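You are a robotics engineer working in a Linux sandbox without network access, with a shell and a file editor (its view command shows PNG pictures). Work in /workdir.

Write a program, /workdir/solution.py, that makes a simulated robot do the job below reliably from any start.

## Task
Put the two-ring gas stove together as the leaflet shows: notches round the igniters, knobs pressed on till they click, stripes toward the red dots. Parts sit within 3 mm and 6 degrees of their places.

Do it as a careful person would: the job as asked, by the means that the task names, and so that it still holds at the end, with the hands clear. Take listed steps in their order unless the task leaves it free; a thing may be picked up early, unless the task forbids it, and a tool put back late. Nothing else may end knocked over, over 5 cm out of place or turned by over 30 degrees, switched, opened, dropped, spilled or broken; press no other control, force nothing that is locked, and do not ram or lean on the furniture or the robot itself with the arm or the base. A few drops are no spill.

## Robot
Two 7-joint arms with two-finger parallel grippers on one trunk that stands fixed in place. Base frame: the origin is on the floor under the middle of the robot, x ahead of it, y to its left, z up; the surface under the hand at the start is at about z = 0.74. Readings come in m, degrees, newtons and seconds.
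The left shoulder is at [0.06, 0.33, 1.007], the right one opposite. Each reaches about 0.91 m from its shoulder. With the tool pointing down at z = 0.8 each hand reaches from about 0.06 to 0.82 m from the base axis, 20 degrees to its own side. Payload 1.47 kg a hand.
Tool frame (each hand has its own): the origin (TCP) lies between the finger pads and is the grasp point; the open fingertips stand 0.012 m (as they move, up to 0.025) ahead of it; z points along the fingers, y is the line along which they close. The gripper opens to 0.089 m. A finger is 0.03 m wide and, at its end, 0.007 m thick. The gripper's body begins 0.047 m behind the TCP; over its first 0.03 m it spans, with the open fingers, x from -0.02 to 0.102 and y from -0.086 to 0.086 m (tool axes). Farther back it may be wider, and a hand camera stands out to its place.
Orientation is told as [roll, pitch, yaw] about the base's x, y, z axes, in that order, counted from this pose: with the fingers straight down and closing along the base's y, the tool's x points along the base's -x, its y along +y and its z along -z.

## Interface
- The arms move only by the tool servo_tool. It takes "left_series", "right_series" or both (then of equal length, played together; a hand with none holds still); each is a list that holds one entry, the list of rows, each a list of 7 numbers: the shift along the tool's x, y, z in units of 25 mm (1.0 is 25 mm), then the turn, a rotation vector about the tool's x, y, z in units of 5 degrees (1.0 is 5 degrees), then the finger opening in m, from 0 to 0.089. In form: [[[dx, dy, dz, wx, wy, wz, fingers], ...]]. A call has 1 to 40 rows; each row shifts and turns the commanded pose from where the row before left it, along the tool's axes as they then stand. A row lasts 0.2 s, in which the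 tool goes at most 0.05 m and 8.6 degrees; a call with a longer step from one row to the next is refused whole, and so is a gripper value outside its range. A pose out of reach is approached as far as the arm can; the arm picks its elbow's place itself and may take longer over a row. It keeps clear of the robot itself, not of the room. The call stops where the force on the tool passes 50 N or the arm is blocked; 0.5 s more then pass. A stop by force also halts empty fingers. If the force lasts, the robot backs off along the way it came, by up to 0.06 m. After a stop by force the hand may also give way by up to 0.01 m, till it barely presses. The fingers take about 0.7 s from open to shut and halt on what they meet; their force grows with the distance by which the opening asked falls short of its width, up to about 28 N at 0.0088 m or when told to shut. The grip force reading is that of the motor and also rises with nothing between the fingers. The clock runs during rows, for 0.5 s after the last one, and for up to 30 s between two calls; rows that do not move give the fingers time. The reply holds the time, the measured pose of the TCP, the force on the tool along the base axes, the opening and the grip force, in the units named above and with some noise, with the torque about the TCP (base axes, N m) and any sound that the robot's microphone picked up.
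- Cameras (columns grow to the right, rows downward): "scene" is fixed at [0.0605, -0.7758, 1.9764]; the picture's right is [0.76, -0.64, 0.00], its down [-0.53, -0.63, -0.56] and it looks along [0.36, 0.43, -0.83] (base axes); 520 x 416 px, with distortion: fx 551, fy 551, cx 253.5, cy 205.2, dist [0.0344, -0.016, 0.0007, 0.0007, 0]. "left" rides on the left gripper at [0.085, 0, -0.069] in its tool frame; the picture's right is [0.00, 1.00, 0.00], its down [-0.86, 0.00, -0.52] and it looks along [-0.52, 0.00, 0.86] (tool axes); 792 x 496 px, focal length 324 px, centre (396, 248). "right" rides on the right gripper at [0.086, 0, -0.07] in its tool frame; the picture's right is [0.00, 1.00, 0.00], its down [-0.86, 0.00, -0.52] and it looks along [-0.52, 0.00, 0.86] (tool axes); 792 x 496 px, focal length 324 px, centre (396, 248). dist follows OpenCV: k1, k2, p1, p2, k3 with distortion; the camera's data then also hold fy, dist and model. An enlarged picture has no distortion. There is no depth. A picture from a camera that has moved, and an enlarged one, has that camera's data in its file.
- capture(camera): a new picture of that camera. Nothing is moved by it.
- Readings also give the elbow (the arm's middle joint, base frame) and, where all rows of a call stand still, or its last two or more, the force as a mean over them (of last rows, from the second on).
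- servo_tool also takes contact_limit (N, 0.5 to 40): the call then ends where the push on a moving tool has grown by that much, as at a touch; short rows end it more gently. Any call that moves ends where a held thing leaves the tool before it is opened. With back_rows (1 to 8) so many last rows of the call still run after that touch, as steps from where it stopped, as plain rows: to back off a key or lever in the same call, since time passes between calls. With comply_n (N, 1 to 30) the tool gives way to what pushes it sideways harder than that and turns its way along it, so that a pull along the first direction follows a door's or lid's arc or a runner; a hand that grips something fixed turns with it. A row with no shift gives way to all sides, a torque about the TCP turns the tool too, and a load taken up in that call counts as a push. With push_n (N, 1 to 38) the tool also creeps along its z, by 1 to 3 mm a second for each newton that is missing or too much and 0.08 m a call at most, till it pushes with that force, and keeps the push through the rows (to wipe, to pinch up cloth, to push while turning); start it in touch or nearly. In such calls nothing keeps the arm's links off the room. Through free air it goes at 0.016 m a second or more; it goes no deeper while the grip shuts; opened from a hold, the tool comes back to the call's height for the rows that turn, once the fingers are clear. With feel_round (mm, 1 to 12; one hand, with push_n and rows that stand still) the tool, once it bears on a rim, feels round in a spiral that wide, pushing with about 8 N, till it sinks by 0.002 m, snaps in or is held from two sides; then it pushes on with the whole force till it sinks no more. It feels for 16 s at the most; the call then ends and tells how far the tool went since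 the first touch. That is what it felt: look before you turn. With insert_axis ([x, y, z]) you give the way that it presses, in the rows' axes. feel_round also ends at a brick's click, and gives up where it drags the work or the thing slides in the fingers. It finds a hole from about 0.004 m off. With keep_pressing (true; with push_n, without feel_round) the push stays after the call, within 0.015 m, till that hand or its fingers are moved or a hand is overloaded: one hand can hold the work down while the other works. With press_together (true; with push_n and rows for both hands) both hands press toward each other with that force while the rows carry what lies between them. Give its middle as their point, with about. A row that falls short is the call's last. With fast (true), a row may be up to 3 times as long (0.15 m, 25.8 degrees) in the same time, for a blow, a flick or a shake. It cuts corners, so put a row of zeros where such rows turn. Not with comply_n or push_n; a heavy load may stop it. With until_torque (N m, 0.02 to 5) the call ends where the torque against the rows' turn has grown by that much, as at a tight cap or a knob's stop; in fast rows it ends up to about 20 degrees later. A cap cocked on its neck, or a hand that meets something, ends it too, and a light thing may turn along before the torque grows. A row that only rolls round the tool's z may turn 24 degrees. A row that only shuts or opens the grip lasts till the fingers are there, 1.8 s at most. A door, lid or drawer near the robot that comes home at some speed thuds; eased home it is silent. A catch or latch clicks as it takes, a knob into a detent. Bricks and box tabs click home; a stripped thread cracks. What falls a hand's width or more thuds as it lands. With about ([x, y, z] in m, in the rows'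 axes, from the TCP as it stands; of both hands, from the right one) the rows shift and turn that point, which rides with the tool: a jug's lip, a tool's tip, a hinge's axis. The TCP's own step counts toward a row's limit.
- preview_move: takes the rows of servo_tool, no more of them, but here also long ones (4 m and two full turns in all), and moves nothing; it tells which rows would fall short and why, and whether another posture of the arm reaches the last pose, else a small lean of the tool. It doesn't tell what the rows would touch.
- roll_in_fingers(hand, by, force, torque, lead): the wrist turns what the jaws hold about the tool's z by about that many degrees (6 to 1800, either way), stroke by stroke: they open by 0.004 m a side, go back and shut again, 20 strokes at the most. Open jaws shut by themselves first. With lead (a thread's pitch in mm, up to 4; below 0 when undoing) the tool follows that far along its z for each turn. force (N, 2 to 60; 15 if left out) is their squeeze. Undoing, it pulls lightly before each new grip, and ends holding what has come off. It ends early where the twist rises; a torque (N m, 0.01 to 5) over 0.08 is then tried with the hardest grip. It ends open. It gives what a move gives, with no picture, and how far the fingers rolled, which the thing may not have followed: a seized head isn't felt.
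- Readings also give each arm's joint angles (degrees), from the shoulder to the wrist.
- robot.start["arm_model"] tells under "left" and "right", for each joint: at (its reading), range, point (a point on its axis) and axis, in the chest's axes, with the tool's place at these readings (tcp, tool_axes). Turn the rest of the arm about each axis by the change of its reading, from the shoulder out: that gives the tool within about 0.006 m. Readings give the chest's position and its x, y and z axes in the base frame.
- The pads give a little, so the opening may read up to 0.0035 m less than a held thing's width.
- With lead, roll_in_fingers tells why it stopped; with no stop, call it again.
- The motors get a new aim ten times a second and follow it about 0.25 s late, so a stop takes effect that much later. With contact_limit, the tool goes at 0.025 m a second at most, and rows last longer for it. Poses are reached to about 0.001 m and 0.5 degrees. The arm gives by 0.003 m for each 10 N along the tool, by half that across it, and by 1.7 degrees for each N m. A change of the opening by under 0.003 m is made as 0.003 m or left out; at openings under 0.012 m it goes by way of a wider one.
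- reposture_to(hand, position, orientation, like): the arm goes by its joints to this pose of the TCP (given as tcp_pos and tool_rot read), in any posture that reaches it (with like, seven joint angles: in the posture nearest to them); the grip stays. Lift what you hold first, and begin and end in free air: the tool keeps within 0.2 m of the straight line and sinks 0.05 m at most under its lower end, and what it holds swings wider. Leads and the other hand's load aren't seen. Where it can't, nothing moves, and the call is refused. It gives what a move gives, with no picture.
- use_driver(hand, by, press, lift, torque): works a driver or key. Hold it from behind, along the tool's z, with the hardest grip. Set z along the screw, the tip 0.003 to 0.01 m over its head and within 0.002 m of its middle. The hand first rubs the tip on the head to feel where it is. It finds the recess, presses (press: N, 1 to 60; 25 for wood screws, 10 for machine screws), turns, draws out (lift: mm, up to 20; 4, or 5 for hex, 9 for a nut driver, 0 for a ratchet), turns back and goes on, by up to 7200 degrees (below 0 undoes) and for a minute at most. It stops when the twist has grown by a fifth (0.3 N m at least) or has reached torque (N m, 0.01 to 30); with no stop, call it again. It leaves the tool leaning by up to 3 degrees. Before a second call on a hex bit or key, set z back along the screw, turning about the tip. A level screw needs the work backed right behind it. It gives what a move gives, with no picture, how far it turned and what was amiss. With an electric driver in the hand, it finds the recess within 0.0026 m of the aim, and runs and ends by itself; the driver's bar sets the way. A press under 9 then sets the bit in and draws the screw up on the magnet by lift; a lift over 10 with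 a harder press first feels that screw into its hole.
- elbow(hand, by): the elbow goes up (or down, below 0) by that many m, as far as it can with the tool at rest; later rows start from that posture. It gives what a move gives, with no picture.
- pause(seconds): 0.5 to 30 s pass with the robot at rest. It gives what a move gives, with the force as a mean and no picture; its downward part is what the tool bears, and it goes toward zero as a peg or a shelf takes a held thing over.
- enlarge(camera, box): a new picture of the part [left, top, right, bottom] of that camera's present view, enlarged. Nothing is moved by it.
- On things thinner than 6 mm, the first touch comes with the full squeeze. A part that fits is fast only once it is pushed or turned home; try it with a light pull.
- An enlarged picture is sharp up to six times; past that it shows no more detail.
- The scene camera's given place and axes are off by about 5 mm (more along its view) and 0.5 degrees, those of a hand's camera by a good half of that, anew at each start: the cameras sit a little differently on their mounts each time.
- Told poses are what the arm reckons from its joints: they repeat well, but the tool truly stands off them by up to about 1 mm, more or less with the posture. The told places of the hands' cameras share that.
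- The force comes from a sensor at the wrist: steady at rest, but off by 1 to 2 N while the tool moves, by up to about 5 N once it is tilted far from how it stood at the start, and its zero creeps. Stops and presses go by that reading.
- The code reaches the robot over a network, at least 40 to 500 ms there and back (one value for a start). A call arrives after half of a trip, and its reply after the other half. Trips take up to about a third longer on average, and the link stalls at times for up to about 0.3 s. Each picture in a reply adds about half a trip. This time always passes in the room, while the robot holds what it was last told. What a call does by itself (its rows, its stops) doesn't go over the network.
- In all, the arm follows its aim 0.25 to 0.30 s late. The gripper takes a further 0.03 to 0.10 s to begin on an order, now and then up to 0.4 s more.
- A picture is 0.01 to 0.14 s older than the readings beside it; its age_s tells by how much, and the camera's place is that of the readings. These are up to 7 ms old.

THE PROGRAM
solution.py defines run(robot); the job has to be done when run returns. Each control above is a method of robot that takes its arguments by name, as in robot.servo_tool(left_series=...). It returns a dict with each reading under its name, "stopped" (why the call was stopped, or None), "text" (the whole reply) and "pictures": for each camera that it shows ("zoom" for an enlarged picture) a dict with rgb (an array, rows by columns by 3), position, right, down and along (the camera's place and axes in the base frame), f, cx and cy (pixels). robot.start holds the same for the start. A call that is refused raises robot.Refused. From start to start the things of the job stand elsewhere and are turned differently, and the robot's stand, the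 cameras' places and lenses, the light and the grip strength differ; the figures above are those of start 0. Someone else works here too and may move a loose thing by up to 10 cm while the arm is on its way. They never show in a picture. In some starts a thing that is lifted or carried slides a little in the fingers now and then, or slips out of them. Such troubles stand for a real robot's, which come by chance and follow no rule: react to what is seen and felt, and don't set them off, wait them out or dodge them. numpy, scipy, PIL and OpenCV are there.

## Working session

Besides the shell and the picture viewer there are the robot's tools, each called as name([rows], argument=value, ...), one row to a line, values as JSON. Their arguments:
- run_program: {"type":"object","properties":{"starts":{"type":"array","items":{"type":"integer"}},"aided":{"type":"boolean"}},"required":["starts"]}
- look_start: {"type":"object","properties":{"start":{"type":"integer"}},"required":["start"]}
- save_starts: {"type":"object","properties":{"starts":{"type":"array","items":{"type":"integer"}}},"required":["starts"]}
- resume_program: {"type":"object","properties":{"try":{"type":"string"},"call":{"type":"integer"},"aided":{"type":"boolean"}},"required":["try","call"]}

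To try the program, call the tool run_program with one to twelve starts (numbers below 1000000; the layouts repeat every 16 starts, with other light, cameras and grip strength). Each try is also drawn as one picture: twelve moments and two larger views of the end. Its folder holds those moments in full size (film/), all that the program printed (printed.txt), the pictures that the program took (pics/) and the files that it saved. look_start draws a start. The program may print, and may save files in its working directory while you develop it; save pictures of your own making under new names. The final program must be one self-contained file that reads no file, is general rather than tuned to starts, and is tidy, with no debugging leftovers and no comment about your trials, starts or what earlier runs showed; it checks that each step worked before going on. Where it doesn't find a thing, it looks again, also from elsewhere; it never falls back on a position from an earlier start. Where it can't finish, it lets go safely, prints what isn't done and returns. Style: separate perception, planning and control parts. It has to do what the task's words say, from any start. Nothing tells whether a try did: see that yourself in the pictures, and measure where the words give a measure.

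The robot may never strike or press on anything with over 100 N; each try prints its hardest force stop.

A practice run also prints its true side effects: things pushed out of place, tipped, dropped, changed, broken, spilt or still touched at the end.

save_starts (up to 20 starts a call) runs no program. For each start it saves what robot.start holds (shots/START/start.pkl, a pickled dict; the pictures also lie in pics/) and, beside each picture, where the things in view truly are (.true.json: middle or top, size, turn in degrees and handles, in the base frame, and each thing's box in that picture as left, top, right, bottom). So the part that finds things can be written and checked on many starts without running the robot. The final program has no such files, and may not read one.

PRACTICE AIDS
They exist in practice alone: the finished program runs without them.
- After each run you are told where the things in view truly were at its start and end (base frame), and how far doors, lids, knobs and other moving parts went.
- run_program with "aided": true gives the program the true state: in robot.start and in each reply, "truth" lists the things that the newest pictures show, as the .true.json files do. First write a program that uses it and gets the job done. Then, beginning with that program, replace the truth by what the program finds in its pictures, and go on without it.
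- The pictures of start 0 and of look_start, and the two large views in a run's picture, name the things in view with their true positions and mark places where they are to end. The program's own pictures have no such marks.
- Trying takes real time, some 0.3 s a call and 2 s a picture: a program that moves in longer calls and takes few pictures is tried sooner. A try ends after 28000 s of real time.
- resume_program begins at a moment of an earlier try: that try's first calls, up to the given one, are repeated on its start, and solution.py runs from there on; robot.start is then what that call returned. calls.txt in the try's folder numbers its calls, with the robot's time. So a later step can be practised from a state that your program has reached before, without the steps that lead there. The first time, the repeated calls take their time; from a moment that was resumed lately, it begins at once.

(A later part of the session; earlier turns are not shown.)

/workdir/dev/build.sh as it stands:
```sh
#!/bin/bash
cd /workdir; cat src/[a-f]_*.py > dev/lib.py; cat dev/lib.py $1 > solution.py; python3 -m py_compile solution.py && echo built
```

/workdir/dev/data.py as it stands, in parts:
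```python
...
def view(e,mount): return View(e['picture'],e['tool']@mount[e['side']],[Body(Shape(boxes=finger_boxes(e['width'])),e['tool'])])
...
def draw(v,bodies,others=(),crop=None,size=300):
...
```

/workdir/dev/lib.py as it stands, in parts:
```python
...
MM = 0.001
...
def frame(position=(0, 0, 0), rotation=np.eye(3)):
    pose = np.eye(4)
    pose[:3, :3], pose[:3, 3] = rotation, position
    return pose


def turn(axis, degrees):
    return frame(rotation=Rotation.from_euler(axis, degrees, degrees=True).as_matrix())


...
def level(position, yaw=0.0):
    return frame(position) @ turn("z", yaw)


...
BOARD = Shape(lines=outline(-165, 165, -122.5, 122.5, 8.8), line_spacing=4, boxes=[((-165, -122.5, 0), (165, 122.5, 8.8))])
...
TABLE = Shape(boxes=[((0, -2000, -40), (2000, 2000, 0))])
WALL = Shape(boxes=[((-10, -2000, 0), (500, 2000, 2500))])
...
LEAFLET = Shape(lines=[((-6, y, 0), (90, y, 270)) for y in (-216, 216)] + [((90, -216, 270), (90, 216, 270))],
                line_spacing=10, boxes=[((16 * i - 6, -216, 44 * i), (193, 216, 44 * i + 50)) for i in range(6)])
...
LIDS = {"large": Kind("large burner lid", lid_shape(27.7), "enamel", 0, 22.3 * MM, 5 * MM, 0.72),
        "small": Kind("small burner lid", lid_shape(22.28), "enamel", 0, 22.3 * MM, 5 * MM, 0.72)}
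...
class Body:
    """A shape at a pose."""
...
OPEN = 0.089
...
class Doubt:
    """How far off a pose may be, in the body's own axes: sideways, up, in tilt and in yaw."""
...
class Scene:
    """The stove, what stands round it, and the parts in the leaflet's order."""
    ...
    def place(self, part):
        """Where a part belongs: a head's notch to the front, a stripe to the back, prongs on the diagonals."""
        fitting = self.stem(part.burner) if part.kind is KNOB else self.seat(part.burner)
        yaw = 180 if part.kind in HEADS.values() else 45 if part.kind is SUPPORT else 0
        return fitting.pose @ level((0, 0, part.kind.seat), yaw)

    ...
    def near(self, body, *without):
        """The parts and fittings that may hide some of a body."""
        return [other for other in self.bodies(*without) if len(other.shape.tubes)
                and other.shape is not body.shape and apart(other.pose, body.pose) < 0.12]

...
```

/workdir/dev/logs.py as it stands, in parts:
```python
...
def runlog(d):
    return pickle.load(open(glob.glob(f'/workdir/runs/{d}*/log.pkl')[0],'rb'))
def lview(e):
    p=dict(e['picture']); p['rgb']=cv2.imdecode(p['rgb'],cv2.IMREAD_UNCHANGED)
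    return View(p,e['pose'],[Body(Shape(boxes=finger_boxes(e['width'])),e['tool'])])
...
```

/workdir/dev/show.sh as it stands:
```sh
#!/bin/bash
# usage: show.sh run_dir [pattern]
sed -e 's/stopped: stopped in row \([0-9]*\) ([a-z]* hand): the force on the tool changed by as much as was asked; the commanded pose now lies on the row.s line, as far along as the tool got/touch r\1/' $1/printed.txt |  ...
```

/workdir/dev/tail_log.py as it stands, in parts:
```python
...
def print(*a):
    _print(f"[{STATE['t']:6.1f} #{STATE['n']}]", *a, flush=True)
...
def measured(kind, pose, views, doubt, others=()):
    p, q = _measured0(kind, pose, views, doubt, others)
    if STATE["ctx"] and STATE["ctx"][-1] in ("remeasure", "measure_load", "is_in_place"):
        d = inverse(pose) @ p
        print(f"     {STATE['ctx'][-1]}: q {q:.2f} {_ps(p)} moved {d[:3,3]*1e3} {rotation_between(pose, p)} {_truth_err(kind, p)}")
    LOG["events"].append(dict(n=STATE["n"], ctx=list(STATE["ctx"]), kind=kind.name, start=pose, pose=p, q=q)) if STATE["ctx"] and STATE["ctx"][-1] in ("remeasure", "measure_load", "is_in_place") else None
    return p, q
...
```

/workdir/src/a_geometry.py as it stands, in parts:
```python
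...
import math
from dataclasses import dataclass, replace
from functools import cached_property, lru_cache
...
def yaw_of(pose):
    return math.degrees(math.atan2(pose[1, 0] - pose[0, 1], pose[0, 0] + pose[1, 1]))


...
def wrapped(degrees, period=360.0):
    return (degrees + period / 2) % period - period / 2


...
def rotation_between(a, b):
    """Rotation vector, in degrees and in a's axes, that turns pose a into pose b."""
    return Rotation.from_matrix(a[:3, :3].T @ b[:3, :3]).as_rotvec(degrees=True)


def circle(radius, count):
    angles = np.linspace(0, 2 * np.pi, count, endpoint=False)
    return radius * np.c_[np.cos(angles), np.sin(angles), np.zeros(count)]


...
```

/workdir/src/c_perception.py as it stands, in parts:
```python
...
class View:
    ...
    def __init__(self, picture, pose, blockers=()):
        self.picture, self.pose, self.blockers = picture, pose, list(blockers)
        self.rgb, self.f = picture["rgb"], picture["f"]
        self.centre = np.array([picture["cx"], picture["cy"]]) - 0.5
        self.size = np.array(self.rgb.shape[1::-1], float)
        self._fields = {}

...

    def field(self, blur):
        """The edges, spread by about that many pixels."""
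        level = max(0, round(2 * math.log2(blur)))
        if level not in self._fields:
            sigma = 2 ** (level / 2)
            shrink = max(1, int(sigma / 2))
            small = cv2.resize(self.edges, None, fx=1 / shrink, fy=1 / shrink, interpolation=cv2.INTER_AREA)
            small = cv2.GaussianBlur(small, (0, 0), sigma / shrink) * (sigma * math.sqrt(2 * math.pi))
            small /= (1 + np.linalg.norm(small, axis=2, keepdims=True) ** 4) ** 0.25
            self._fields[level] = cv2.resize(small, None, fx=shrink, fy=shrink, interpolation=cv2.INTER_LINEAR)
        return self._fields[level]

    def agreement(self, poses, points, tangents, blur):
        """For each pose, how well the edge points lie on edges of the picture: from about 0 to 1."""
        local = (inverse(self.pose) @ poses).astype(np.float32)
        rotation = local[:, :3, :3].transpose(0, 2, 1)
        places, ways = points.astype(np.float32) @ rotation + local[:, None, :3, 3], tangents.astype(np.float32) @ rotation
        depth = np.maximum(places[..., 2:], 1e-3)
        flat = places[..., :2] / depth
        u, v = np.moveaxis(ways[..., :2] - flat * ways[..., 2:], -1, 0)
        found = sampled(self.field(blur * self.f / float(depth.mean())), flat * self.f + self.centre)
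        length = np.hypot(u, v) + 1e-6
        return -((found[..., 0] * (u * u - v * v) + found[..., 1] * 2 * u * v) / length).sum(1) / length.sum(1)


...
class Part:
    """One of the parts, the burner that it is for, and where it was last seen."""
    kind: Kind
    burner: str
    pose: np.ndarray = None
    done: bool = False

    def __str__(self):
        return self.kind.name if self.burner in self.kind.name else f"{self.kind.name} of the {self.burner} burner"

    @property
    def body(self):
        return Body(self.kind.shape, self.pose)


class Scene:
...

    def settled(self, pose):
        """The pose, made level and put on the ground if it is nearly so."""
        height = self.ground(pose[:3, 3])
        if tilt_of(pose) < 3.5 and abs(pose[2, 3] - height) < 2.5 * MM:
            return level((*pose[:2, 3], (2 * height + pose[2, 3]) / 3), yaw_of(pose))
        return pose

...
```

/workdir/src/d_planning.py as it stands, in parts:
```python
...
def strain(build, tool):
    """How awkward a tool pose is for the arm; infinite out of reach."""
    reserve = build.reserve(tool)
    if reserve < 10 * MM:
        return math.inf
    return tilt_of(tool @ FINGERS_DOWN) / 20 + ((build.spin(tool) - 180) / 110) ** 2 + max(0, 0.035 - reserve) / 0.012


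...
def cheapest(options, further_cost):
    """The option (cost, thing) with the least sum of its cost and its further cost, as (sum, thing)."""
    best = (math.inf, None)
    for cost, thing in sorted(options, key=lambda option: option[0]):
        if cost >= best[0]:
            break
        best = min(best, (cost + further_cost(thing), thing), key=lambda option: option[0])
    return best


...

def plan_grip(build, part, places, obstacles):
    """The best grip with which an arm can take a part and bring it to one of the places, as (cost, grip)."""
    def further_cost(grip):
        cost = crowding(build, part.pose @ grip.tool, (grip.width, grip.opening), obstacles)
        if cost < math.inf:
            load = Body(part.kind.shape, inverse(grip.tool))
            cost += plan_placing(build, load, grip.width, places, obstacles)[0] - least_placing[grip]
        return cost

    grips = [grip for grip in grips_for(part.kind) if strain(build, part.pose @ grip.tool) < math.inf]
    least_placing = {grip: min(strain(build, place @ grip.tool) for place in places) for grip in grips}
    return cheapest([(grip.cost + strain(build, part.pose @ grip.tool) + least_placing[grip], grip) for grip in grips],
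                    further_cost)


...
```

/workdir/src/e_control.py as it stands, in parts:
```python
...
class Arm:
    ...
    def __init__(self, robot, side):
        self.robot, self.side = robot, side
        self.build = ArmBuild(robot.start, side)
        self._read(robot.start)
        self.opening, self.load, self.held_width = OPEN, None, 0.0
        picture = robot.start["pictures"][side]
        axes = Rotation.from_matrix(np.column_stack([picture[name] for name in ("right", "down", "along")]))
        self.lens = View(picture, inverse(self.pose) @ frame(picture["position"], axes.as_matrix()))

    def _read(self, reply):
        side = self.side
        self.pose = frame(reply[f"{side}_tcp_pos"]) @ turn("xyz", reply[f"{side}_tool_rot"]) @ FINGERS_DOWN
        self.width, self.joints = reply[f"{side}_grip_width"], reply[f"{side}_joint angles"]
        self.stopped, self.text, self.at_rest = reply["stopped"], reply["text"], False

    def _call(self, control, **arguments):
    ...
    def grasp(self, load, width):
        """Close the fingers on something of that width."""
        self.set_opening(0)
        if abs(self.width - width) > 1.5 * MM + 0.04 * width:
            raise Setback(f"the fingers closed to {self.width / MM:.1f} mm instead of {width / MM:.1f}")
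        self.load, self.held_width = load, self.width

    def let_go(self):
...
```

```bash
cd /workdir && for n in 34 35 36; do echo "--- $n"; dev/show.sh runs/015_start$n | sed -n '/== knob of the large/,/knob of the large burner is in/p' | grep -v remeasure; done; dev/show.sh runs/015_start36 | sed -n '/== large burner lid/,/large burner lid is in/p';  dev/show.sh runs/015_start35 | sed -n '/== small burner head/,/small burner head is in/p'
```

```text
--- 34
[ 518.8 #314] == knob of the large burner (try 0)
[ 524.8 #319]    grip: left final True cost 1.2 tilt 0 spin 305 open 0.024
[ 538.7 #326]    grasp: width 0.0112
[ 545.0 #330]      measure_load: q 1.59 (0.5357 0.0933 0.8250 yaw 0.2 tilt 0.8) moved [-0.16  0.06  0.66] [ 0.46 -0.6  -0.04] err[-0.45  0.21 -1.01  0.79  0.16]
[ 545.0 #331]      guide: match 0.83 (0.5731 0.0934 0.7963 yaw 0.0 tilt 0.0) moved [ 0.5   0.37 -0.19]
[ 553.3 #337]    ~ left servo_tool {'contact_limit': 4.5} | row 6 (left hand): touch |  F [-0.1, 0.1, -0.5]
[ 553.3 #337]    lower: left over 9.5 mm
[ 553.3 #337] The knob of the large burner stopped 9.5 mm above its place.
[ 557.1 #341]      measure_load: q 1.59 (0.5361 0.0929 0.8241 yaw 0.5 tilt 0.3) moved [ 0.02  0.01 -0.05] [ 0.11 -0.27  0.24] err[ 0.07 -0.21 -0.95 -0.72  0.5 ]
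[ 557.1 #342]      guide: match 0.82 (0.5732 0.0934 0.7963 yaw 0.0 tilt 0.0) moved [ 0.53  0.31 -0.22]
[ 563.0 #345]    ~ left servo_tool {'contact_limit': 4.5} | row 7 (left hand): touch |  F [-0.1, 0.2, -0.5]
[ 563.0 #345]    lower: left over 9.4 mm
[ 570.3 #346]    ~ left servo_tool {'push_n': 8, 'feel_round': 3, 'insert_axis': [0.015707317311820675, -0.005235317883555583, 0.9998629264201788]} | row 5 (left hand): i
[ 574.0 #347]    ~ left servo_tool {'contact_limit': 24} | row 15 (left hand): touch | heard: snap F [0.0, 0.1, 0.2]
[ 578.4 #351]      is_in_place: q 1.56 (0.5735 0.0936 0.7992 yaw -0.1 tilt 1.1) moved [0.32 0.25 0.44] [ 0.3  -1.06 -0.07] err[ 0.24  0.56  0.2   1.1  -0.06]
[ 578.4 #351] The knob of the large burner is in place.
--- 35
[ 571.6 #334] == knob of the large burner (try 0)
[ 577.6 #339]    grip: left final True cost 1.2 tilt 0 spin 267 open 0.024
[ 591.2 #346]    grasp: width 0.0107
[ 596.7 #350]      measure_load: q 1.61 (0.4858 0.0436 0.8233 yaw 0.1 tilt 0.5) moved [-0.74  0.08  0.23] [-0.14 -0.46 -0.18] err[-0.35  0.61  0.28  0.48  0.12]
[ 596.7 #351]      guide: match 0.84 (0.5228 0.0436 0.7961 yaw 0.1 tilt 0.0) moved [-0.32 -0.11  0.56]
[ 603.5 #355]    ~ left servo_tool {'contact_limit': 4.5} | row 6 (left hand): touch |  F [0.1, 0.2, -1.5]
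[ 603.5 #355]    lower: left over 10.6 mm
[ 603.5 #355] The knob of the large burner stopped 10.6 mm above its place.
[ 607.3 #359]      measure_load: q 1.61 (0.4868 0.0438 0.8230 yaw 0.2 tilt 0.4) moved [-0.03  0.04 -0.12] [ 0.14 -0.33  0.18] err[-0.26  0.71 -0.03 -0.56  0.2 ]
[ 607.3 #360]      guide: match 0.82 (0.5228 0.0438 0.7961 yaw 0.1 tilt 0.0) moved [-0.35  0.09  0.57]
[ 617.1 #366]    ~ left servo_tool {'contact_limit': 4.5} | row 12 (left hand): touch |  F [-0.1, 0.7, 0.0]
[ 617.1 #366]    lower: left over 1.8 mm
[ 621.0 #367]    ~ left servo_tool {'contact_limit': 24} | row 16 (left hand): touch | heard: snap F [-0.7, 0.9, -0.7]
[ 625.4 #371]      is_in_place: q 1.56 (0.5234 0.0437 0.7994 yaw 0.3 tilt 0.6) moved [ 0.56 -0.14  0.77] [ 0.23 -0.55  0.21] err[0.24 0.64 0.39 0.6  0.28]
[ 625.4 #371] The knob of the large burner is in place.
--- 36
[ 617.2 #372] == knob of the large burner (try 0)
[ 620.7 #376]    grip: right final True cost 0.0 tilt 0 spin 140 open 0.024
[ 632.4 #383]    grasp: width 0.0108
[ 639.8 #388]      measure_load: q 1.49 (0.5878 0.0371 0.8244 yaw -90.3 tilt 0.6) moved [ 0.23 -0.2   0.33] [ 0.05  0.72 -0.08] err[-0.21 -0.04  0.44 -0.38 -0.28]
[ 639.8 #389]      guide: match 0.77 (0.5880 0.0734 0.7966 yaw -89.9 tilt 0.0) moved [ 0.15 -0.41  0.1 ]
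[ 647.7 #395]    ~ right servo_tool {'contact_limit': 4.5} | row 6 (right hand): touch |  F [0.3, -0.3, -0.2]
[ 647.7 #395]    lower: left over 10.0 mm
[ 647.7 #395] The knob of the large burner stopped 10.0 mm above its place.
[ 651.4 #399]      measure_load: q 1.47 (0.5878 0.0370 0.8237 yaw -90.3 tilt 0.2) moved [ 0.08 -0.03 -0.04] [-0.15 -0.27 -0.26] err[-0.16  0.01  0.7  -0.75 -0.35]
[ 651.4 #400]      guide: match 0.79 (0.5880 0.0735 0.7965 yaw -89.9 tilt 0.0) moved [ 0.16 -0.32 -0.03]
[ 659.7 #405]    ~ right servo_tool {'contact_limit': 4.5} | row 12 (right hand): touch |  F [0.1, -0.5, 0.8]
[ 659.7 #405]    lower: left over 1.9 mm
[ 663.7 #406]    ~ right servo_tool {'contact_limit': 24} | row 17 (right hand): touch | heard: snap F [0.3, -1.0, 0.5]
[ 668.0 #410]      is_in_place: q 1.52 (0.5878 0.0735 0.7990 yaw -89.5 tilt 1.8) moved [-0.07 -0.2  -0.02] [0.24 1.76 0.4 ] err[-0.28  0.14 -0.02  1.77 -0.46]
[ 668.0 #410] The knob of the large burner is in place.
[ 375.4 #245] == large burner lid (try 0)
[ 381.6 #250]      remeasure: q 1.19 (0.5498 0.1662 0.7404 yaw 0.0 tilt 1.7) moved [0.14 0.05 1.46] [0.33 2.2  0.  ] err[-0.15  0.1   0.87  1.7   0.  ]
[ 381.6 #250]      remeasure: q 1.19 (0.5498 0.1662 0.7404 yaw 0.0 tilt 1.7) moved [-0.03 -0.02 -0.01] [-0.06  0.26  0.  ] err[-0.16  0.08  0.86  1.69  0.  ]
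[ 381.6 #250]    grip: left final True cost 0.6 tilt 0 spin 108 open 0.069
[ 403.1 #254]      remeasure: q 1.17 (0.5499 0.1662 0.7406 yaw 0.0 tilt 0.5) moved [ 0.09 -0.04  0.45] [ 0.4  -0.34  0.  ] err[-0.1   0.16  1.1   0.53  0.  ]
[ 403.1 #254]      remeasure: q 1.17 (0.5500 0.1663 0.7405 yaw 0.0 tilt 0.5) moved [ 0.1   0.11 -0.13] [0.09 0.2  0.  ] err[0.01 0.27 0.97 0.51 0.  ]
[ 410.1 #257]    grasp: width 0.0543
[ 416.8 #262]      measure_load: q 1.07 (0.5638 -0.0064 0.8439 yaw 30.1 tilt 0.1) moved [-0.02 -0.25  0.3 ] [-0.02  0.17  0.  ] err[-0.17 -0.37  0.43  0.1   0.  ]
[ 416.8 #263]      guide: match 0.84 (0.5891 -0.0495 0.8118 yaw -29.9 tilt 0.0) moved [ 0.08 -0.17 -0.28]
[ 423.5 #266]    ~ left servo_tool {'contact_limit': 4.5} | row 7 (left hand): touch |  F [0.2, -0.5, 0.5]
[ 423.5 #266]    lower: left over 0.5 mm
[ 427.7 #270]      is_in_place: q 1.16 (0.5902 -0.0513 0.8196 yaw 30.1 tilt 10.5) moved [ 0.05 -2.17  1.03] [10.44 -1.32  0.  ] err[ 0.52 -2.11  1.02 10.52  0.  ]
[ 427.7 #270] Trouble with the large burner lid: it doesn't sit right.
[ 427.7 #270] == large burner lid (try 1)
[ 435.9 #275]      remeasure: q 1.18 (0.5896 -0.0489 0.8205 yaw 30.0 tilt 7.3) moved [0.73 2.49 0.47] [-3.61 -1.24  0.  ] err[-0.28  0.49  1.99  7.29  0.  ]
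[ 435.9 #275]      remeasure: q 1.18 (0.5896 -0.0490 0.8205 yaw 30.0 tilt 7.2) moved [-0.02 -0.02 -0.03] [-0.03  0.12 -0.  ] err[-0.28  0.47  1.95  7.21  0.  ]
[ 435.9 #275]    grip: right final True cost 1.3 tilt 5 spin 214 open 0.069
[ 472.4 #279]      remeasure: q 1.11 (0.5897 -0.0493 0.8191 yaw 30.0 tilt 0.2) moved [-0.2  -0.54 -1.4 ] [-6.64  2.43  0.  ] err[-0.31  0.64  0.57  0.22  0.  ]
[ 472.4 #279]      remeasure: q 1.07 (0.5897 -0.0493 0.8191 yaw 30.0 tilt 0.2) moved [0.02 0.09 0.03] [-0.01 -0.02  0.  ] err[-0.33  0.73  0.6   0.21  0.  ]
[ 479.4 #282]    grasp: width 0.0552
[ 484.5 #286]      measure_load: q 1.10 (0.5880 -0.0959 0.8438 yaw 60.0 tilt 0.3) moved [-0.53 -0.12 -0.15] [-0.29 -0.09  0.  ] err[-0.02  0.06  0.28  0.31  0.  ]
[ 484.5 #287]      guide: match 0.84 (0.5892 -0.0493 0.8117 yaw -29.9 tilt 0.0) moved [ 0.2  -0.   -0.34]
[ 492.5 #292]    ~ right servo_tool {'contact_limit': 4.5} | row 8 (right hand): touch |  F [0.4, 0.2, -0.3]
[ 492.5 #292]    lower: left over 0.8 mm
[ 496.7 #296]      is_in_place: q 0.80 (0.5899 -0.0491 0.8189 yaw 60.1 tilt 0.2) moved [ 0.54 -0.56  0.37] [-0.14 -0.11  0.  ] err[-0.07 -0.14  0.38  0.18  0.  ]
[ 496.7 #296] The large burner lid is in place.
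[ 230.5 #139] == small burner head (try 0)
[ 236.8 #144]      remeasure: q 1.47 (0.5501 -0.3244 0.7477 yaw 154.8 tilt 1.4) moved [-0.2   0.47  2.12] [ 1.41  0.25 -0.34] err[ 0.25  0.4  -0.8   1.36 -0.19]
[ 236.8 #144]      remeasure: q 1.47 (0.5501 -0.3244 0.7478 yaw 154.8 tilt 1.4) moved [ 0.02 -0.01  0.07] [-0.02 -0.08 -0.01] err[ 0.24  0.41 -0.73  1.44 -0.19]
[ 236.8 #144]    grip: right final True cost 0.0 tilt 0 spin 174 open 0.061
[ 241.9 #148]      remeasure: q 1.38 (0.5502 -0.3243 0.7473 yaw 154.9 tilt 1.1) moved [ 0.   -0.11 -0.5 ] [-0.22 -1.03  0.13] err[ 0.28  0.56 -1.2   1.05 -0.05]
[ 241.9 #148]      remeasure: q 1.37 (0.5503 -0.3242 0.7476 yaw 154.8 tilt 1.1) moved [-0.06 -0.21  0.33] [ 0.07 -0.02 -0.11] err[ 0.44  0.73 -0.87  1.06 -0.17]
[ 249.2 #151]    grasp: width 0.0464
[ 254.0 #155]      measure_load: q 1.30 (0.6040 -0.1572 0.8230 yaw 179.5 tilt 0.7) moved [ 0.13  0.06 -0.74] [-0.35 -0.45 -0.64] err[ 0.02 -0.28 -2.47  0.65 -0.54]
[ 254.0 #156]      guide: match 0.79 (0.6458 -0.1426 0.7950 yaw 0.1 tilt 0.0) moved [ 0.74 -0.5  -0.52]
[ 263.1 #162]    ~ right servo_tool {'contact_limit': 4.5} | row 10 (right hand): touch |  F [0.3, -0.3, 0.1]
[ 263.1 #162]    lower: left over 6.4 mm
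[ 263.1 #162] The small burner head stopped 6.4 mm above its place.
[ 267.0 #166]      measure_load: q 1.28 (0.6050 -0.1570 0.8238 yaw 179.9 tilt 0.2) moved [ 0.02  0.   -0.01] [ 0.   -0.02 -0.06] err[ 0.93 -0.04 -1.68 -0.79 -0.1 ]
[ 267.0 #167]      guide: match 0.79 (0.6459 -0.1424 0.7950 yaw 0.1 tilt 0.0) moved [ 0.81 -0.32 -0.53]
[ 275.3 #171]    ~ right servo_tool {'contact_limit': 4.5} | row 14 (right hand): touch |  F [0.3, -0.4, 0.7]
[ 275.3 #171]    lower: left over -0.3 mm
[ 279.7 #175]      is_in_place: q 1.37 (0.6464 -0.1420 0.7982 yaw -179.8 tilt 0.8) moved [-0.46 -0.38 -0.35] [-0.3  -0.75  0.13] err[ 0.47  0.92 -1.32  0.81  0.2 ]
[ 279.7 #175] The small burner head is in place.
```

```bash
cd /workdir && cat > /tmp/a.py <<'EOF'
import sys; sys.path.insert(0,'/workdir/dev')
from logs import *
L=runlog('015_start36')
ims=[]
for n in (250,254,262,270,275,296):
    e=[v for v in L['views'] if v['n']==n][0]; x=[v for v in L['events'] if v['n']==n][-1]
    v=lview(e); b=Body(LIDS['large'].shape,x['pose'])
    v.rgb=(255*(v.rgb/255.)**0.6).astype(np.uint8)
    ims.append(draw(v,[b],crop=b,size=520))
cv2.imwrite('/workdir/v.png',np.vstack([np.hstack(ims[:3]),np.hstack(ims[3:])])[...,::-1])
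EOF
python3 /tmp/a.py
```

```text
(no output)
```

View /workdir/v.png

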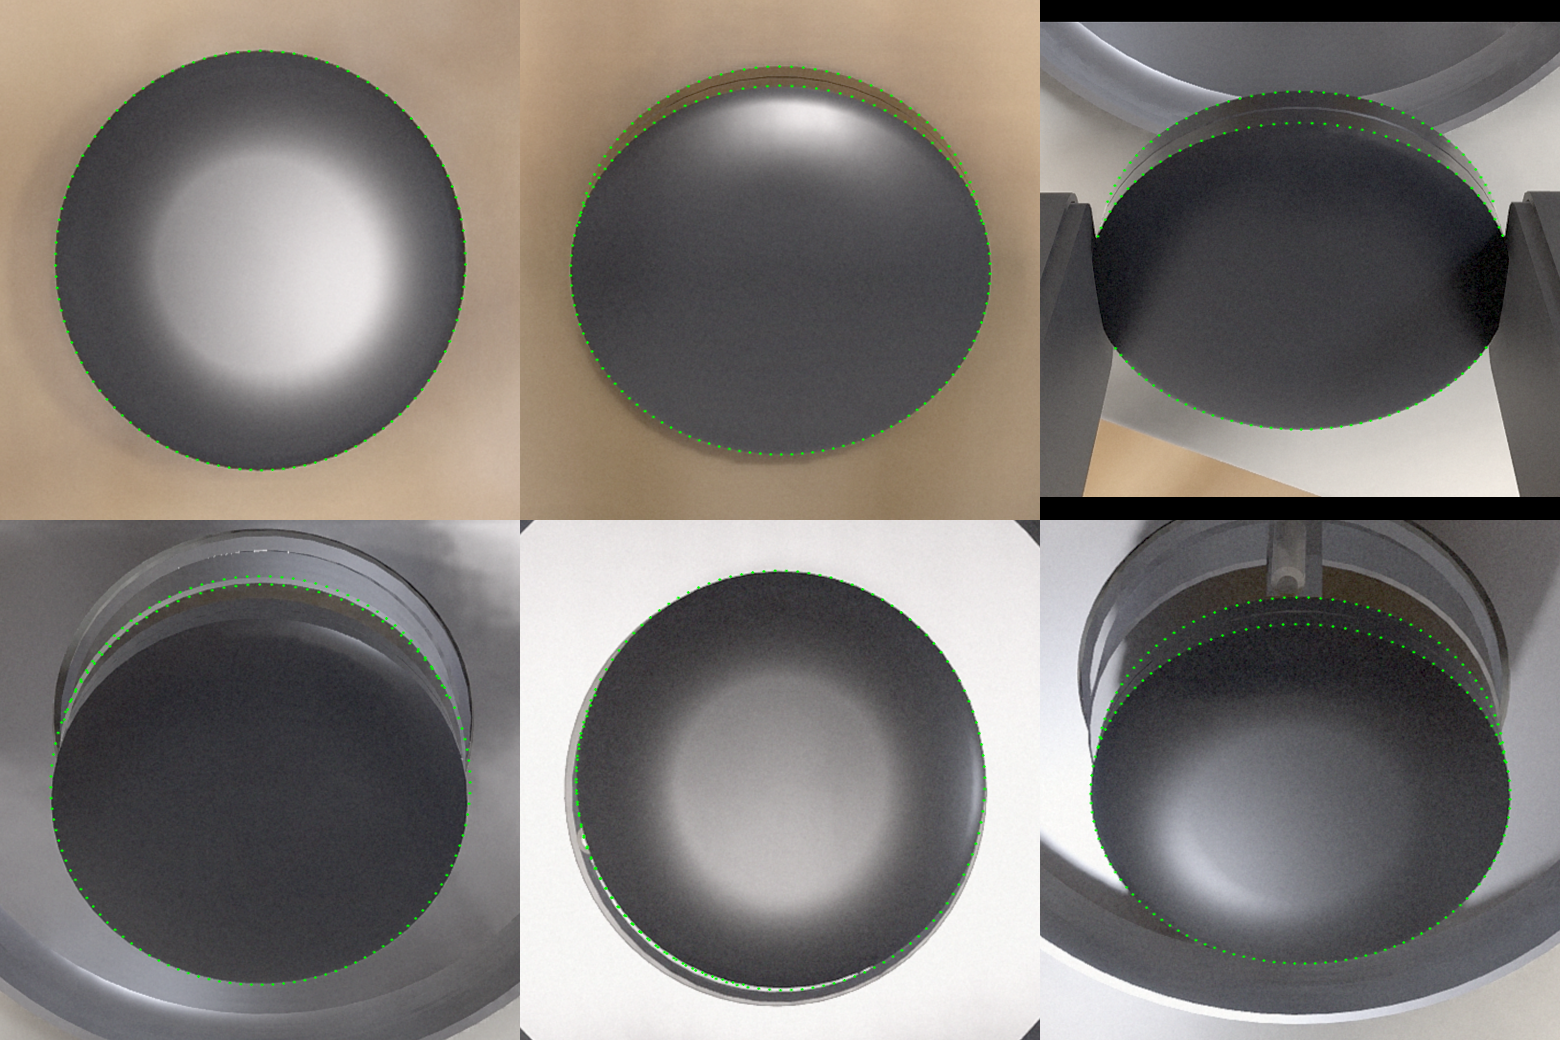

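```bash
cd /workdir && cat > solution.py <<'EOF'
import numpy as np
def run(robot):
    side = "left"
    r = robot.pause(seconds=0.5)
    def show(tag, r):
        print(tag, r["time"], r[side + "_tcp_pos"], r[side + "_tool_rot"], r[side + "_ft_force"], r[side + "_grip_width"], "|", str(r["stopped"])[:200], [l for l in r["text"].splitlines() if "heard" in l])
    show("start", r)
    rows = [[0, 0, 0.0016 / 0.025, 0, 0, 0, 0]] * 8
    for f in (6, 9):
        r = robot.servo_tool(**{side + "_series": [rows]}, contact_limit=f)
        show(f"limit {f}", r)
EOF
sed -n 335,338p runs/015_start34/calls.txt; dev/show.sh runs/015_start34 feel_round | head -1 ; grep feel_round runs/015_start34/printed.txt | cut -c150-
```

```text
335 550.5 s servo_tool
336 551.4 s servo_tool
337 553.3 s servo_tool
338 554.5 s servo_tool
[ 570.3 #346]    ~ left servo_tool {'push_n': 8, 'feel_round': 3, 'insert_axis': [0.015707317311820675, -0.005235317883555583, 0.9998629264201788]} | row 5 (left hand): i
 row 5 (left hand): it sank and bears again, or is held from two sides |  F [-0.6, 0.1, 1.3]
```

resume_program(try="015_start34", call=337)

```text
start 34: the program ran to its end; ended at 559 s after 3 calls; force stops 0; side effects: stove knob l is still touched; picture: runs/016_start34/film.png
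truly, at the start (base frame, m): two-ring gas stove middle [0.676, 0.0, 0.778], turned -90.0 degrees; drip dish middle [0.512, 0.412, 0.755], turned -33.0 degrees; large burner head middle [0.63, 0.268, 0.757], turned -124.0 degrees; large flame ring middle [0.712, 0.269, 0.754], turned -89.0 degrees; large burner lid middle [0.79, 0.27, 0.753], turned -89.0 degrees; round pan support middle [0.802, 0.449, 0.77], turned -127.0 degrees; drip dish middle [0.565, -0.459, 0.755], turned 66.0 degrees; small burner head middle [0.612, -0.272, 0.757], turned -52.0 degrees; small flame ring middle [0.694, -0.268, 0.754], turned -87.0 degrees; small burner lid middle [0.772, -0.264, 0.753], turned -87.0 degrees; round pan support middle [0.768, -0.37, 0.772], turned -2.0 degrees; stove knob middle [0.493, 0.077, 0.753], turned 4.0 degrees; stove knob middle [0.501, -0.116, 0.753], turned 11.0 degrees; grey drying board middle [0.651, -0.348, 0.744], turned -87.0 degrees
truly, at the end (base frame, m): two-ring gas stove middle [0.677, 0.0, 0.778], turned -90.0 degrees; drip dish middle [0.695, 0.092, 0.802], turned -62.0 degrees; large burner head middle [0.695, 0.093, 0.808], turned -91.0 degrees; large flame ring middle [0.695, 0.094, 0.817], turned -104.0 degrees; large burner lid middle [0.696, 0.093, 0.823], turned -44.0 degrees; round pan support middle [0.695, 0.092, 0.819], turned 180.0 degrees; drip dish middle [0.696, -0.093, 0.802], turned 97.0 degrees; small burner head middle [0.696, -0.093, 0.808], turned -91.0 degrees; small flame ring middle [0.696, -0.092, 0.817], turned -72.0 degrees; small burner lid middle [0.697, -0.092, 0.823], turned -57.0 degrees; round pan support middle [0.695, -0.093, 0.819], turned 90.0 degrees; stove knob middle [0.573, 0.093,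 0.813], turned -90.0 degrees; stove knob middle [0.501, -0.116, 0.753], turned 11.0 degrees; grey drying board middle [0.665, 0.347, 0.744], turned -89.0 degrees; stove leaflet middle [1.006, -0.035, 0.873], turned -82.0 degrees
start 554.4 [0.5739, 0.0935, 0.8501] [0.5, -0.2, 179.7] [-0.3, 0.3, -0.5] 0.0109 | None []
limit 6 556.9 [0.5737, 0.0933, 0.8414] [0.5, -0.2, 179.7] [-0.4, 0.3, -0.1] 0.0109 | stopped in row 8 (left hand): the force on the tool changed by as much as was asked; the commanded pose now lies on the row's line, as far along as the tool got []
limit 9 558.5 [0.5737, 0.0933, 0.8414] [0.5, -0.2, 179.7] [-0.3, 0.4, 0.3] 0.0109 | stopped in row 5 (left hand): the force on the tool changed by as much as was asked; the commanded pose now lies on the row's line, as far along as the tool got []
```

```bash
cd /workdir && sed -i 's/side = "left"/side = "right"/; s/for f in (6, 9)/for f in (5, 7, 9)/' solution.py
```

```text
(no output)
```

resume_program(try="015_start35", call=162)

```text
start 35: the program ran to its end; ended at 270 s after 4 calls; force stops 0; side effects: stove head r is still touched; picture: runs/017_start35/film.png
truly, at the start (base frame, m): two-ring gas stove middle [0.627, -0.05, 0.778], turned -90.0 degrees; drip dish middle [0.519, 0.37, 0.755], turned -175.0 degrees; large burner head middle [0.58, 0.22, 0.757], turned 63.0 degrees; large flame ring middle [0.663, 0.211, 0.754], turned -87.0 degrees; large burner lid middle [0.741, 0.215, 0.753], turned -87.0 degrees; round pan support middle [0.664, 0.361, 0.772], turned 176.0 degrees; drip dish middle [0.535, -0.525, 0.755], turned -97.0 degrees; small burner head middle [0.55, -0.325, 0.757], turned -115.0 degrees; small flame ring middle [0.655, -0.395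, 0.754], turned 25.0 degrees; small burner lid middle [0.671, -0.32, 0.753], turned -165.0 degrees; round pan support middle [0.735, -0.512, 0.769], turned -104.0 degrees; stove knob middle [0.443, 0.113, 0.753], turned -33.0 degrees; stove knob middle [0.441, -0.21, 0.753], turned 115.0 degrees; grey drying board middle [0.597, -0.399, 0.744], turned -91.0 degrees; grey drying board middle [0.613, 0.286, 0.744], turned -87.0 degrees
truly, at the end (base frame, m): two-ring gas stove middle [0.627, -0.05, 0.778], turned -90.0 degrees; drip dish middle [0.646, 0.043, 0.802], turned 154.0 degrees; large burner head middle [0.645, 0.043, 0.808], turned -90.0 degrees; large flame ring middle [0.663, 0.211, 0.754], turned -87.0 degrees; large burner lid middle [0.741, 0.215, 0.753], turned -87.0 degrees; round pan support middle [0.664, 0.361, 0.772], turned 176.0 degrees; drip dish middle [0.646, -0.142, 0.802], turned -51.0 degrees; small burner head middle [0.646, -0.143, 0.809], turned -89.0 degrees; small flame ring middle [0.655, -0.395, 0.754], turned 25.0 degrees; small burner lid middle [0.671, -0.32, 0.753], turned -165.0 degrees; round pan support middle [0.735, -0.512, 0.769], turned -104.0 degrees; stove knob middle [0.443, 0.113, 0.753], turned -33.0 degrees; stove knob middle [0.441, -0.21, 0.753], turned 115.0 degrees; grey drying board middle [0.597, -0.399, 0.744], turned -91.0 degrees; stove leaflet middle [0.939, -0.086, 0.873], turned -86.0 degrees; grey drying board middle [0.613, 0.286, 0.744], turned -87.0 degrees
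start 264.3 [0.6457, -0.1428, 0.8324] [0.5, 0.5, -159.4] [-0.1, 0.7, 0.1] 0.0464 | None []
limit 5 266.5 [0.6458, -0.1428, 0.8249] [0.6, 0.5, -159.4] [0.1, -0.2, 0.8] 0.0464 | stopped in row 8 (right hand): the force on the tool changed by as much as was asked; the commanded pose now lies on the row's line, as far along as the tool got []
limit 7 268.1 [0.646, -0.1427, 0.8248] [0.6, 0.5, -159.4] [0.3, -0.3, 0.7] 0.0464 | stopped in row 5 (right hand): the force on the tool changed by as much as was asked; the commanded pose now lies on the row's line, as far along as the tool got []
limit 9 269.9 [0.6463, -0.1425, 0.8245] [0.3, 0.6, -159.3] [0.1, -0.8, 0.7] 0.0464 | stopped in row 5 (right hand): the force on the tool changed by as much as was asked; the commanded pose now lies on the row's line, as far along as the tool got []
```

```bash
cd /workdir && for d in runs/013_* runs/015_*; do echo "--- $d"; dev/show.sh $d | grep -B2 -A3 "left the tool" | cut -c1-140; dev/show.sh $d "==|measure_load" | awk '/==/{p=$0} /measure_load/{s=$0; gsub(/[\[\]]/," ",s); n=split(s,a," "); for(i=1;i<=n;i++) if(a[i]=="moved"){m=sqrt(a[i+1]^2+a[i+2]^2+a[i+3]^2); r=sqrt(a[i+4]^2+a[i+5]^2+a[i+6]^2); if((m>2.2||r>3)&&p!~/dish/ || m>4.5) print p "\n" $0}}'; done
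```

```text
--- runs/013_start32
[ 242.2 #151]      remeasure: q 1.23 (0.6529 -0.3074 0.7489 yaw -0.0 tilt 0.3) moved [-0.23  0.15 -0.31] [0.13 0.22 0.  ] err[-0.08 -0.38  0
[ 248.4 #154]    grasp: width 0.0360
[ 250.2 #155]    ~ right servo_tool {} | stopped: stopped in row 7 (right hand): the held thing left the tool; the commanded pose is now the
[ 250.2 #155] Trouble with the small flame ring: it slipped out of the fingers.
[ 253.2 #157] == small flame ring (try 1)
[ 255.3 #160]      remeasure: q 1.29 (0.6532 -0.3085 0.7504 yaw 0.0 tilt 2.1) moved [ 0.78 -0.93  1.54] [-2.05 -0.15  0.  ] err[ 0.22 -0.34 
--
[ 321.6 #208]      remeasure: q 1.12 (0.5001 -0.5522 0.7387 yaw 0.0 tilt 4.1) moved [-0.22  0.04 -0.33] [ 0.29  0.02 -0.  ] err[-0.68  0.63 
[ 328.1 #211]    grasp: width 0.0440
[ 330.0 #212]    ~ right servo_tool {} | stopped: stopped in row 7 (right hand): the held thing left the tool; the commanded pose is now the
[ 330.0 #212] Trouble with the small burner lid: it slipped out of the fingers.
[ 333.3 #214] == small burner lid (try 1)
[ 336.7 #219]      remeasure: q 1.19 (0.4581 -0.5680 0.7404 yaw -0.0 tilt 6.2) moved [-0.01 -0.24  1.35] [-0.99  1.94 -0.  ] err[-0.53 -0.73
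[ 143.2 #84] == large burner head (try 0)
[ 162.3 #97]      measure_load: q 1.23 (0.5944 0.0436 0.8251 yaw -179.9 tilt 3.2) moved [ 1.14  0.04 -0.04] [ 0.13 -3.26  0.2 ] err[-0.13  0.62  0.55  0.17  0.1 ]
--- runs/013_start33
[ 144.3 #86] == large burner head (try 0)
[ 173.6 #109]      measure_load: q 1.38 (0.5954 0.1021 0.8252 yaw 179.7 tilt 6.4) moved [ 0.5  -0.18  0.47] [-1.34 -6.16 -0.12] err[ 0.29 -0.05 -0.33  0.38  0.7 ]
--- runs/015_start34
[ 358.5 #213] == large burner lid (try 0)
[ 391.4 #230]      measure_load: q 1.16 (0.6638 0.0561 0.8423 yaw 59.9 tilt 4.4) moved [-0.47 -0.02 -1.58] [1.25 4.39 0.  ] err[ 0.03  0.3  -0.26  0.36  0.  ]
--- runs/015_start35
[ 151.6 #87] == drip dish of the small burner (try 0)
[ 176.2 #103]      measure_load: q 1.06 (0.5768 -0.1800 0.8161 yaw 45.1 tilt 3.8) moved [ 0.35  1.44 -4.4 ] [ 3.74 -0.85  0.  ] err[ 0.99  0.64 -2.61 -0.16  0.  ]
--- runs/015_start36
[ 123.8 #73]      remeasure: q 1.04 (0.4076 -0.4275 0.7492 yaw 0.0 tilt 0.2) moved [-0.18  0.02 -0.09] [-0.05  0.12  0.  ] err[0.63 0.47 0.5
[ 130.7 #76]    grasp: width 0.0053
[ 132.4 #77]    ~ right servo_tool {} | row 7 (right hand): the held thing left the tool |  F [0.2, -0.4, -0.4]
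[ 132.4 #77] Trouble with the drip dish of the large burner: it slipped out of the fingers.
[ 135.6 #79] == drip dish of the large burner (try 1)
[ 139.1 #83]      remeasure: q 1.12 (0.4085 -0.4183 0.7489 yaw -0.0 tilt 0.5) moved [0.95 9.48 0.11] [ 0.48 -0.12 -0.  ] err[0.44 0.63 0.3  
--
[ 293.7 #188]      remeasure: q 1.22 (0.5626 0.2708 0.7487 yaw -0.0 tilt 0.1) moved [0.1  0.03 0.16] [-0.2   0.12  0.  ] err[-0.42 -0.22  0.
[ 300.3 #191]    grasp: width 0.0469
[ 301.8 #192]    ~ left servo_tool {} | row 5 (left hand): the held thing left the tool |  F [0.1, -0.3, 0.1]
[ 301.8 #192] Trouble with the large flame ring: it slipped out of the fingers.
[ 304.9 #194] == large flame ring (try 1)
[ 309.6 #198]      remeasure: q 1.29 (0.5650 0.2695 0.7498 yaw 0.0 tilt 3.7) moved [ 2.29 -1.64  0.94] [ 3.68 -0.04  0.  ] err[0.03 0.18 1.2
[ 537.2 #319] == pan support of the large burner (try 0)
[ 561.7 #335]      measure_load: q 1.18 (0.5274 0.0123 0.8375 yaw -134.9 tilt 3.5) moved [ 0.1  -2.01 -4.15] [-3.48 -0.1   0.02] err[ 0.37 -0.64  0.44  0.48  0.12]
[ 668.0 #410] == knob of the small burner (try 0)
[ 692.4 #427]      measure_load: q 1.57 (0.4021 0.0370 0.8223 yaw -90.0 tilt 3.1) moved [-0.82  0.23 -2.31] [ 0.44  3.29 -0.14] err[ 0.04  0.31  0.3   1.12 -0.04]
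--- runs/015_start37
[ 282.2 #191]      remeasure: q 1.21 (0.6957 0.4118 0.7491 yaw 0.0 tilt 0.1) moved [ 0.04 -0.16 -0.16] [-0.26  0.2   0.  ] err[-0.26 -0.21  
[ 288.7 #194]    grasp: width 0.0461
[ 290.3 #195]    ~ left servo_tool {} | row 6 (left hand): the held thing left the tool |  F [0.3, -0.3, 0.5]
[ 290.3 #195] Trouble with the large flame ring: it slipped out of the fingers.
[ 293.2 #197] == large flame ring (try 2)
[ 295.7 #201]      remeasure: q 1.31 (0.6959 0.4121 0.7495 yaw 0.0 tilt 4.8) moved [0.04 0.71 1.03] [ 4.17 -2.47  0.  ] err[ 0.71 -0.3   1. 
--- runs/015_start38
[ 403.2 #251] == small burner lid (try 0)
[ 428.6 #267]      measure_load: q 1.10 (0.6603 -0.0164 0.8436 yaw -14.8 tilt 3.2) moved [0.31 0.26 0.11] [ 3.22 -1.08  0.  ] err[-0.8   0.38 -0.87 -0.76  0.  ]
--- runs/015_start39
[ 422.5 #256] == small burner lid (try 0)
[ 452.0 #272]      measure_load: q 1.07 (0.6519 -0.1285 0.8434 yaw -43.5 tilt 4.0) moved [0.25 0.17 0.13] [ 0.29 -3.93 -0.  ] err[-0.36 -0.29 -0.11 -0.02  0.  ]
```

```bash
cd /workdir && dev/build.sh && cat >> dev/logs.py <<'EOF'
def lscene(L,n):
    s=[x for x in L['scenes'] if x['n']<n][-1]; sc=Scene(); sc.stove=s['stove']
    class TM: pass
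    sc.table_map=TM(); sc.table_map.height,sc.table_map.front,sc.table_map.sides=s['height'],s['front'],s['sides']
    sc.table=Body(TABLE,level((s['front'],0,s['height']))); sc.walls=[Body(WALL,p) for p in s['walls']]
    sc.furnishings=[Body(BOARD if b else LEAFLET,p) for b,p in s['furnishings']]
    for p,(pose,done) in zip(sc.parts,s['parts']): p.pose,p.done=pose,done
    return sc
EOF
cat > /tmp/a.py <<'EOF'
import sys; sys.path.insert(0,'/workdir/dev')
from logs import *
R={}
for r in range(34,40):
    L=runlog(f'015_start{r}')
    for x in L['events']:
        if x['ctx'][-1]!='is_in_place': continue
        e=[v for v in L['views'] if v['n']==x['n']][0]; v=lview(e); sc=lscene(L,x['n']); part=[p for p in sc.parts if str(p)==x['ctx'][0]][0]
        k=part.kind; place=x['start']; others=sc.near(Body(k.shape,place),part)
        D=Doubt(0.8*MM,0.5*MM,0.5,1.5)
        p,q=measured(k,place,[v],D,others); off=(p-place)[:3,3]*1e3
        alt=[]
        for d in (frame((0.004,0,0)),frame((-0.004,0,0)),frame((0,0.004,0)),frame((0,0,-0.004)),frame((0,0,-0.002))@turn('x',6),frame((0,0,-0.002))@turn('y',6)):
            h=place@d; pp,qq=measured(k,h,[v],D,others); alt.append(qq if np.abs((pp-h)[:3,3]).max()<2.2*MM else 0)
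        R.setdefault(k.name,[]).append([q,x['q'],*off,*alt])
for k,a in R.items():
    a=np.array(a); print(k,'tight min',a[:,0].min().round(2),'ratio min',(a[:,0]/a[:,1]).min().round(2),'off mean',a[:,2:5].mean(0),'max',np.abs(a[:,2:5]).max(0),'alt max',a[:,5:].max(0),'alt ratio',(a[:,5:]/a[:,1:2]).max().round(2))
EOF
python3 /tmp/a.py
```

```text
built
drip dish tight min 1.02 ratio min 0.99 off mean [ 0.53  0.15 -0.89] max [1.14 1.   1.21] alt max [1.02 0.   0.   1.05 0.72 0.71] alt ratio 0.99
large burner head tight min 1.22 ratio min 1.0 off mean [ 0.34 -0.14  0.08] max [0.94 0.61 0.28] alt max [0.   0.61 0.   1.22 1.11 1.13] alt ratio 0.93
small burner head tight min 1.27 ratio min 0.99 off mean [ 0.64 -0.05 -0.04] max [0.9  0.39 0.21] alt max [0.   0.   0.   1.44 1.46 1.31] alt ratio 1.01
large flame ring tight min 1.19 ratio min 0.98 off mean [ 0.37 -0.23 -0.3 ] max [0.69 0.68 0.46] alt max [0.   0.   0.   1.21 1.08 1.11] alt ratio 0.97
small flame ring tight min 1.2 ratio min 0.99 off mean [ 0.6   0.1  -0.37] max [0.98 0.66 0.57] alt max [0.56 0.44 0.49 1.23 1.08 1.15] alt ratio 0.99
large burner lid tight min 0.8 ratio min 0.92 off mean [ 0.57 -0.13  0.25] max [1.06 0.37 0.4 ] alt max [0.56 0.   0.   0.63 1.03 1.09] alt ratio 0.96
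small burner lid tight min 0.99 ratio min 1.0 off mean [ 0.46  0.23 -0.1 ] max [0.82 0.52 0.21] alt max [0.   0.   0.   1.16 1.09 1.17] alt ratio 0.97
pan support tight min 0.95 ratio min 0.95 off mean [ 0.23  0.19 -0.06] max [0.84 1.36 0.82] alt max [1.1  0.83 0.89 1.1  0.96 0.95] alt ratio 1.0
knob tight min 1.48 ratio min 0.98 off mean [0.04 0.02 0.15] max [0.23 0.32 0.33] alt max [0.   0.95 0.   1.57 1.32 1.62] alt ratio 1.0
```

```bash
cd /workdir && python3 - <<'EOF'
def sub(p, pairs):
    s=open(p).read()
    for a,b in pairs:
        assert s.count(a)==1,(p,a,s.count(a))
        s=s.replace(a,b)
    open(p,'w').write(s)
sub('src/a_geometry.py',[('from dataclasses import dataclass, replace','from dataclasses import dataclass, field, replace'),
('''def circle(radius, count):''','''def is_near(a, b, distance, degrees):
    return math.dist(a[:3, 3], b[:3, 3]) < distance and np.linalg.norm(rotation_between(a, b)) < degrees


def circle(radius, count):''')])
sub('src/c_perception.py',[('''    """One of the parts, the burner that it is for, and where it was last seen."""''','''    """One of the parts, the burner that it is for, where it was last seen, and the tool poses tried on it."""'''),
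('''    done: bool = False

''','''    done: bool = False
    tried: list = field(default_factory=list)

'''),
('''    def field(self, blur):''','''    def spread_edges(self, blur):'''),
('self.field(blur','self.spread_edges(blur'),
('''        level = max(0, round(2 * math.log2(blur)))
        if level not in self._fields:
            sigma = 2 ** (level / 2)
''','''        sigma = 2 ** (max(0, round(2 * math.log2(blur))) / 2)
        if sigma not in self._spread:
'''),
('self._fields[level] = cv2','self._spread[sigma] = cv2'),('return self._fields[level]','return self._spread[sigma]'),('self._fields = {}','self._spread = {}'),
('''    def settled(self, pose):''','''    def confirms(self, view, part, place, tolerance):
        """Whether a close view shows the part at that place; if so, its pose is taken from the view."""
        others = self.near(Body(part.kind.shape, place), part)
        pose, match = measured(part.kind, place, [view], Doubt(tolerance / 3, 0.7 * MM, 0.5, 1.5), others)
        turned = wrapped(yaw_of(pose) - yaw_of(place), part.kind.period) if part.kind.period else 0
        if match < 0.65 or np.abs(pose - place)[:3, 3].max() > tolerance or abs(turned) > 4.5:
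            return False
        part.pose = pose
        return True

    def settled(self, pose):'''),
])
sub('src/d_planning.py',[('''    """The option (cost, thing) with the least sum of its cost and its further cost, as (sum, thing)."""
    best = (math.inf, None)
    for cost, thing in sorted(options, key=lambda option: option[0]):
        if cost >= best[0]:
''','''    """The option (cost, thing) with about the least sum of its cost and its further cost, as (sum, thing).
    The longer the search lasts, the less it asks for."""
    best = (math.inf, None)
    for count, (cost, thing) in enumerate(sorted(options, key=lambda option: option[0])):
        if cost + 0.02 * count >= best[0]:
'''),
('''def plan_grip(build, part, places, obstacles):
    """The best grip with which an arm can take a part and bring it to one of the places, as (cost, grip)."""
''','''def plan_grip(build, part, places, obstacles, shunned):
    """The best grip with which an arm can take a part and bring it to one of the places, as (cost, grip).
    Tool poses like the shunned ones cost more."""
    def first_cost(grip):
        tool = part.pose @ grip.tool
        repeats = sum(is_near(tool, pose, 0.025, 25) for pose in shunned)
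        return grip.cost + strain(build, tool) + least_placing[grip] + repeats ** 2

'''),
('''    return cheapest([(grip.cost + strain(build, part.pose @ grip.tool) + least_placing[grip], grip) for grip in grips],
                    further_cost)
''','''    return cheapest([(first_cost(grip), grip) for grip in grips], further_cost)
'''),
])
sub('src/e_control.py',[('''        self._read(robot.start)
        self.opening, self.load, self.held_width = OPEN, None, 0.0
''','''        self.opening, self.load, self.held_width, self.heard_click = OPEN, None, 0.0, False
        self._read(robot.start)
'''),
('''        self.stopped, self.text, self.at_rest = reply["stopped"], reply["text"], False
''','''        self.stopped, self.at_rest = reply.get("stopped"), False
        self.heard_click |= any(sound in str(reply.get("heard")) for sound in ("snap", "click"))
'''),
('''        self.load, self.held_width = load, self.width
''','''        self.load, self.held_width, self.heard_click = load, self.width, False
'''),
])
EOF
grep -rn "heard" runs/008_start10/printed.txt | head -5; grep -rn "heard" dev/tail_*.py | head
```

```text
84:l [0.424  0.1421 0.8442] err [ 0.6  0.2 -1.5] F [-2.0, 4.8, 19.0] M [0.04, 0.22, -0.02] w 0.0108 28.3 None ['heard: snap']
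99:r [ 0.4235 -0.0428  0.839 ] err [ 0.1 -0.3 -1.1] F [-7.3, -7.0, 20.6] M [-0.21, 0.08, 0.02] w 0.0108 27.7 None ['heard: snap']
dev/tail_log.py:19:    notes = [l for l in text.splitlines() if re.search("leant|hardest|heard|stopped|short|slid|left the", l)]
```

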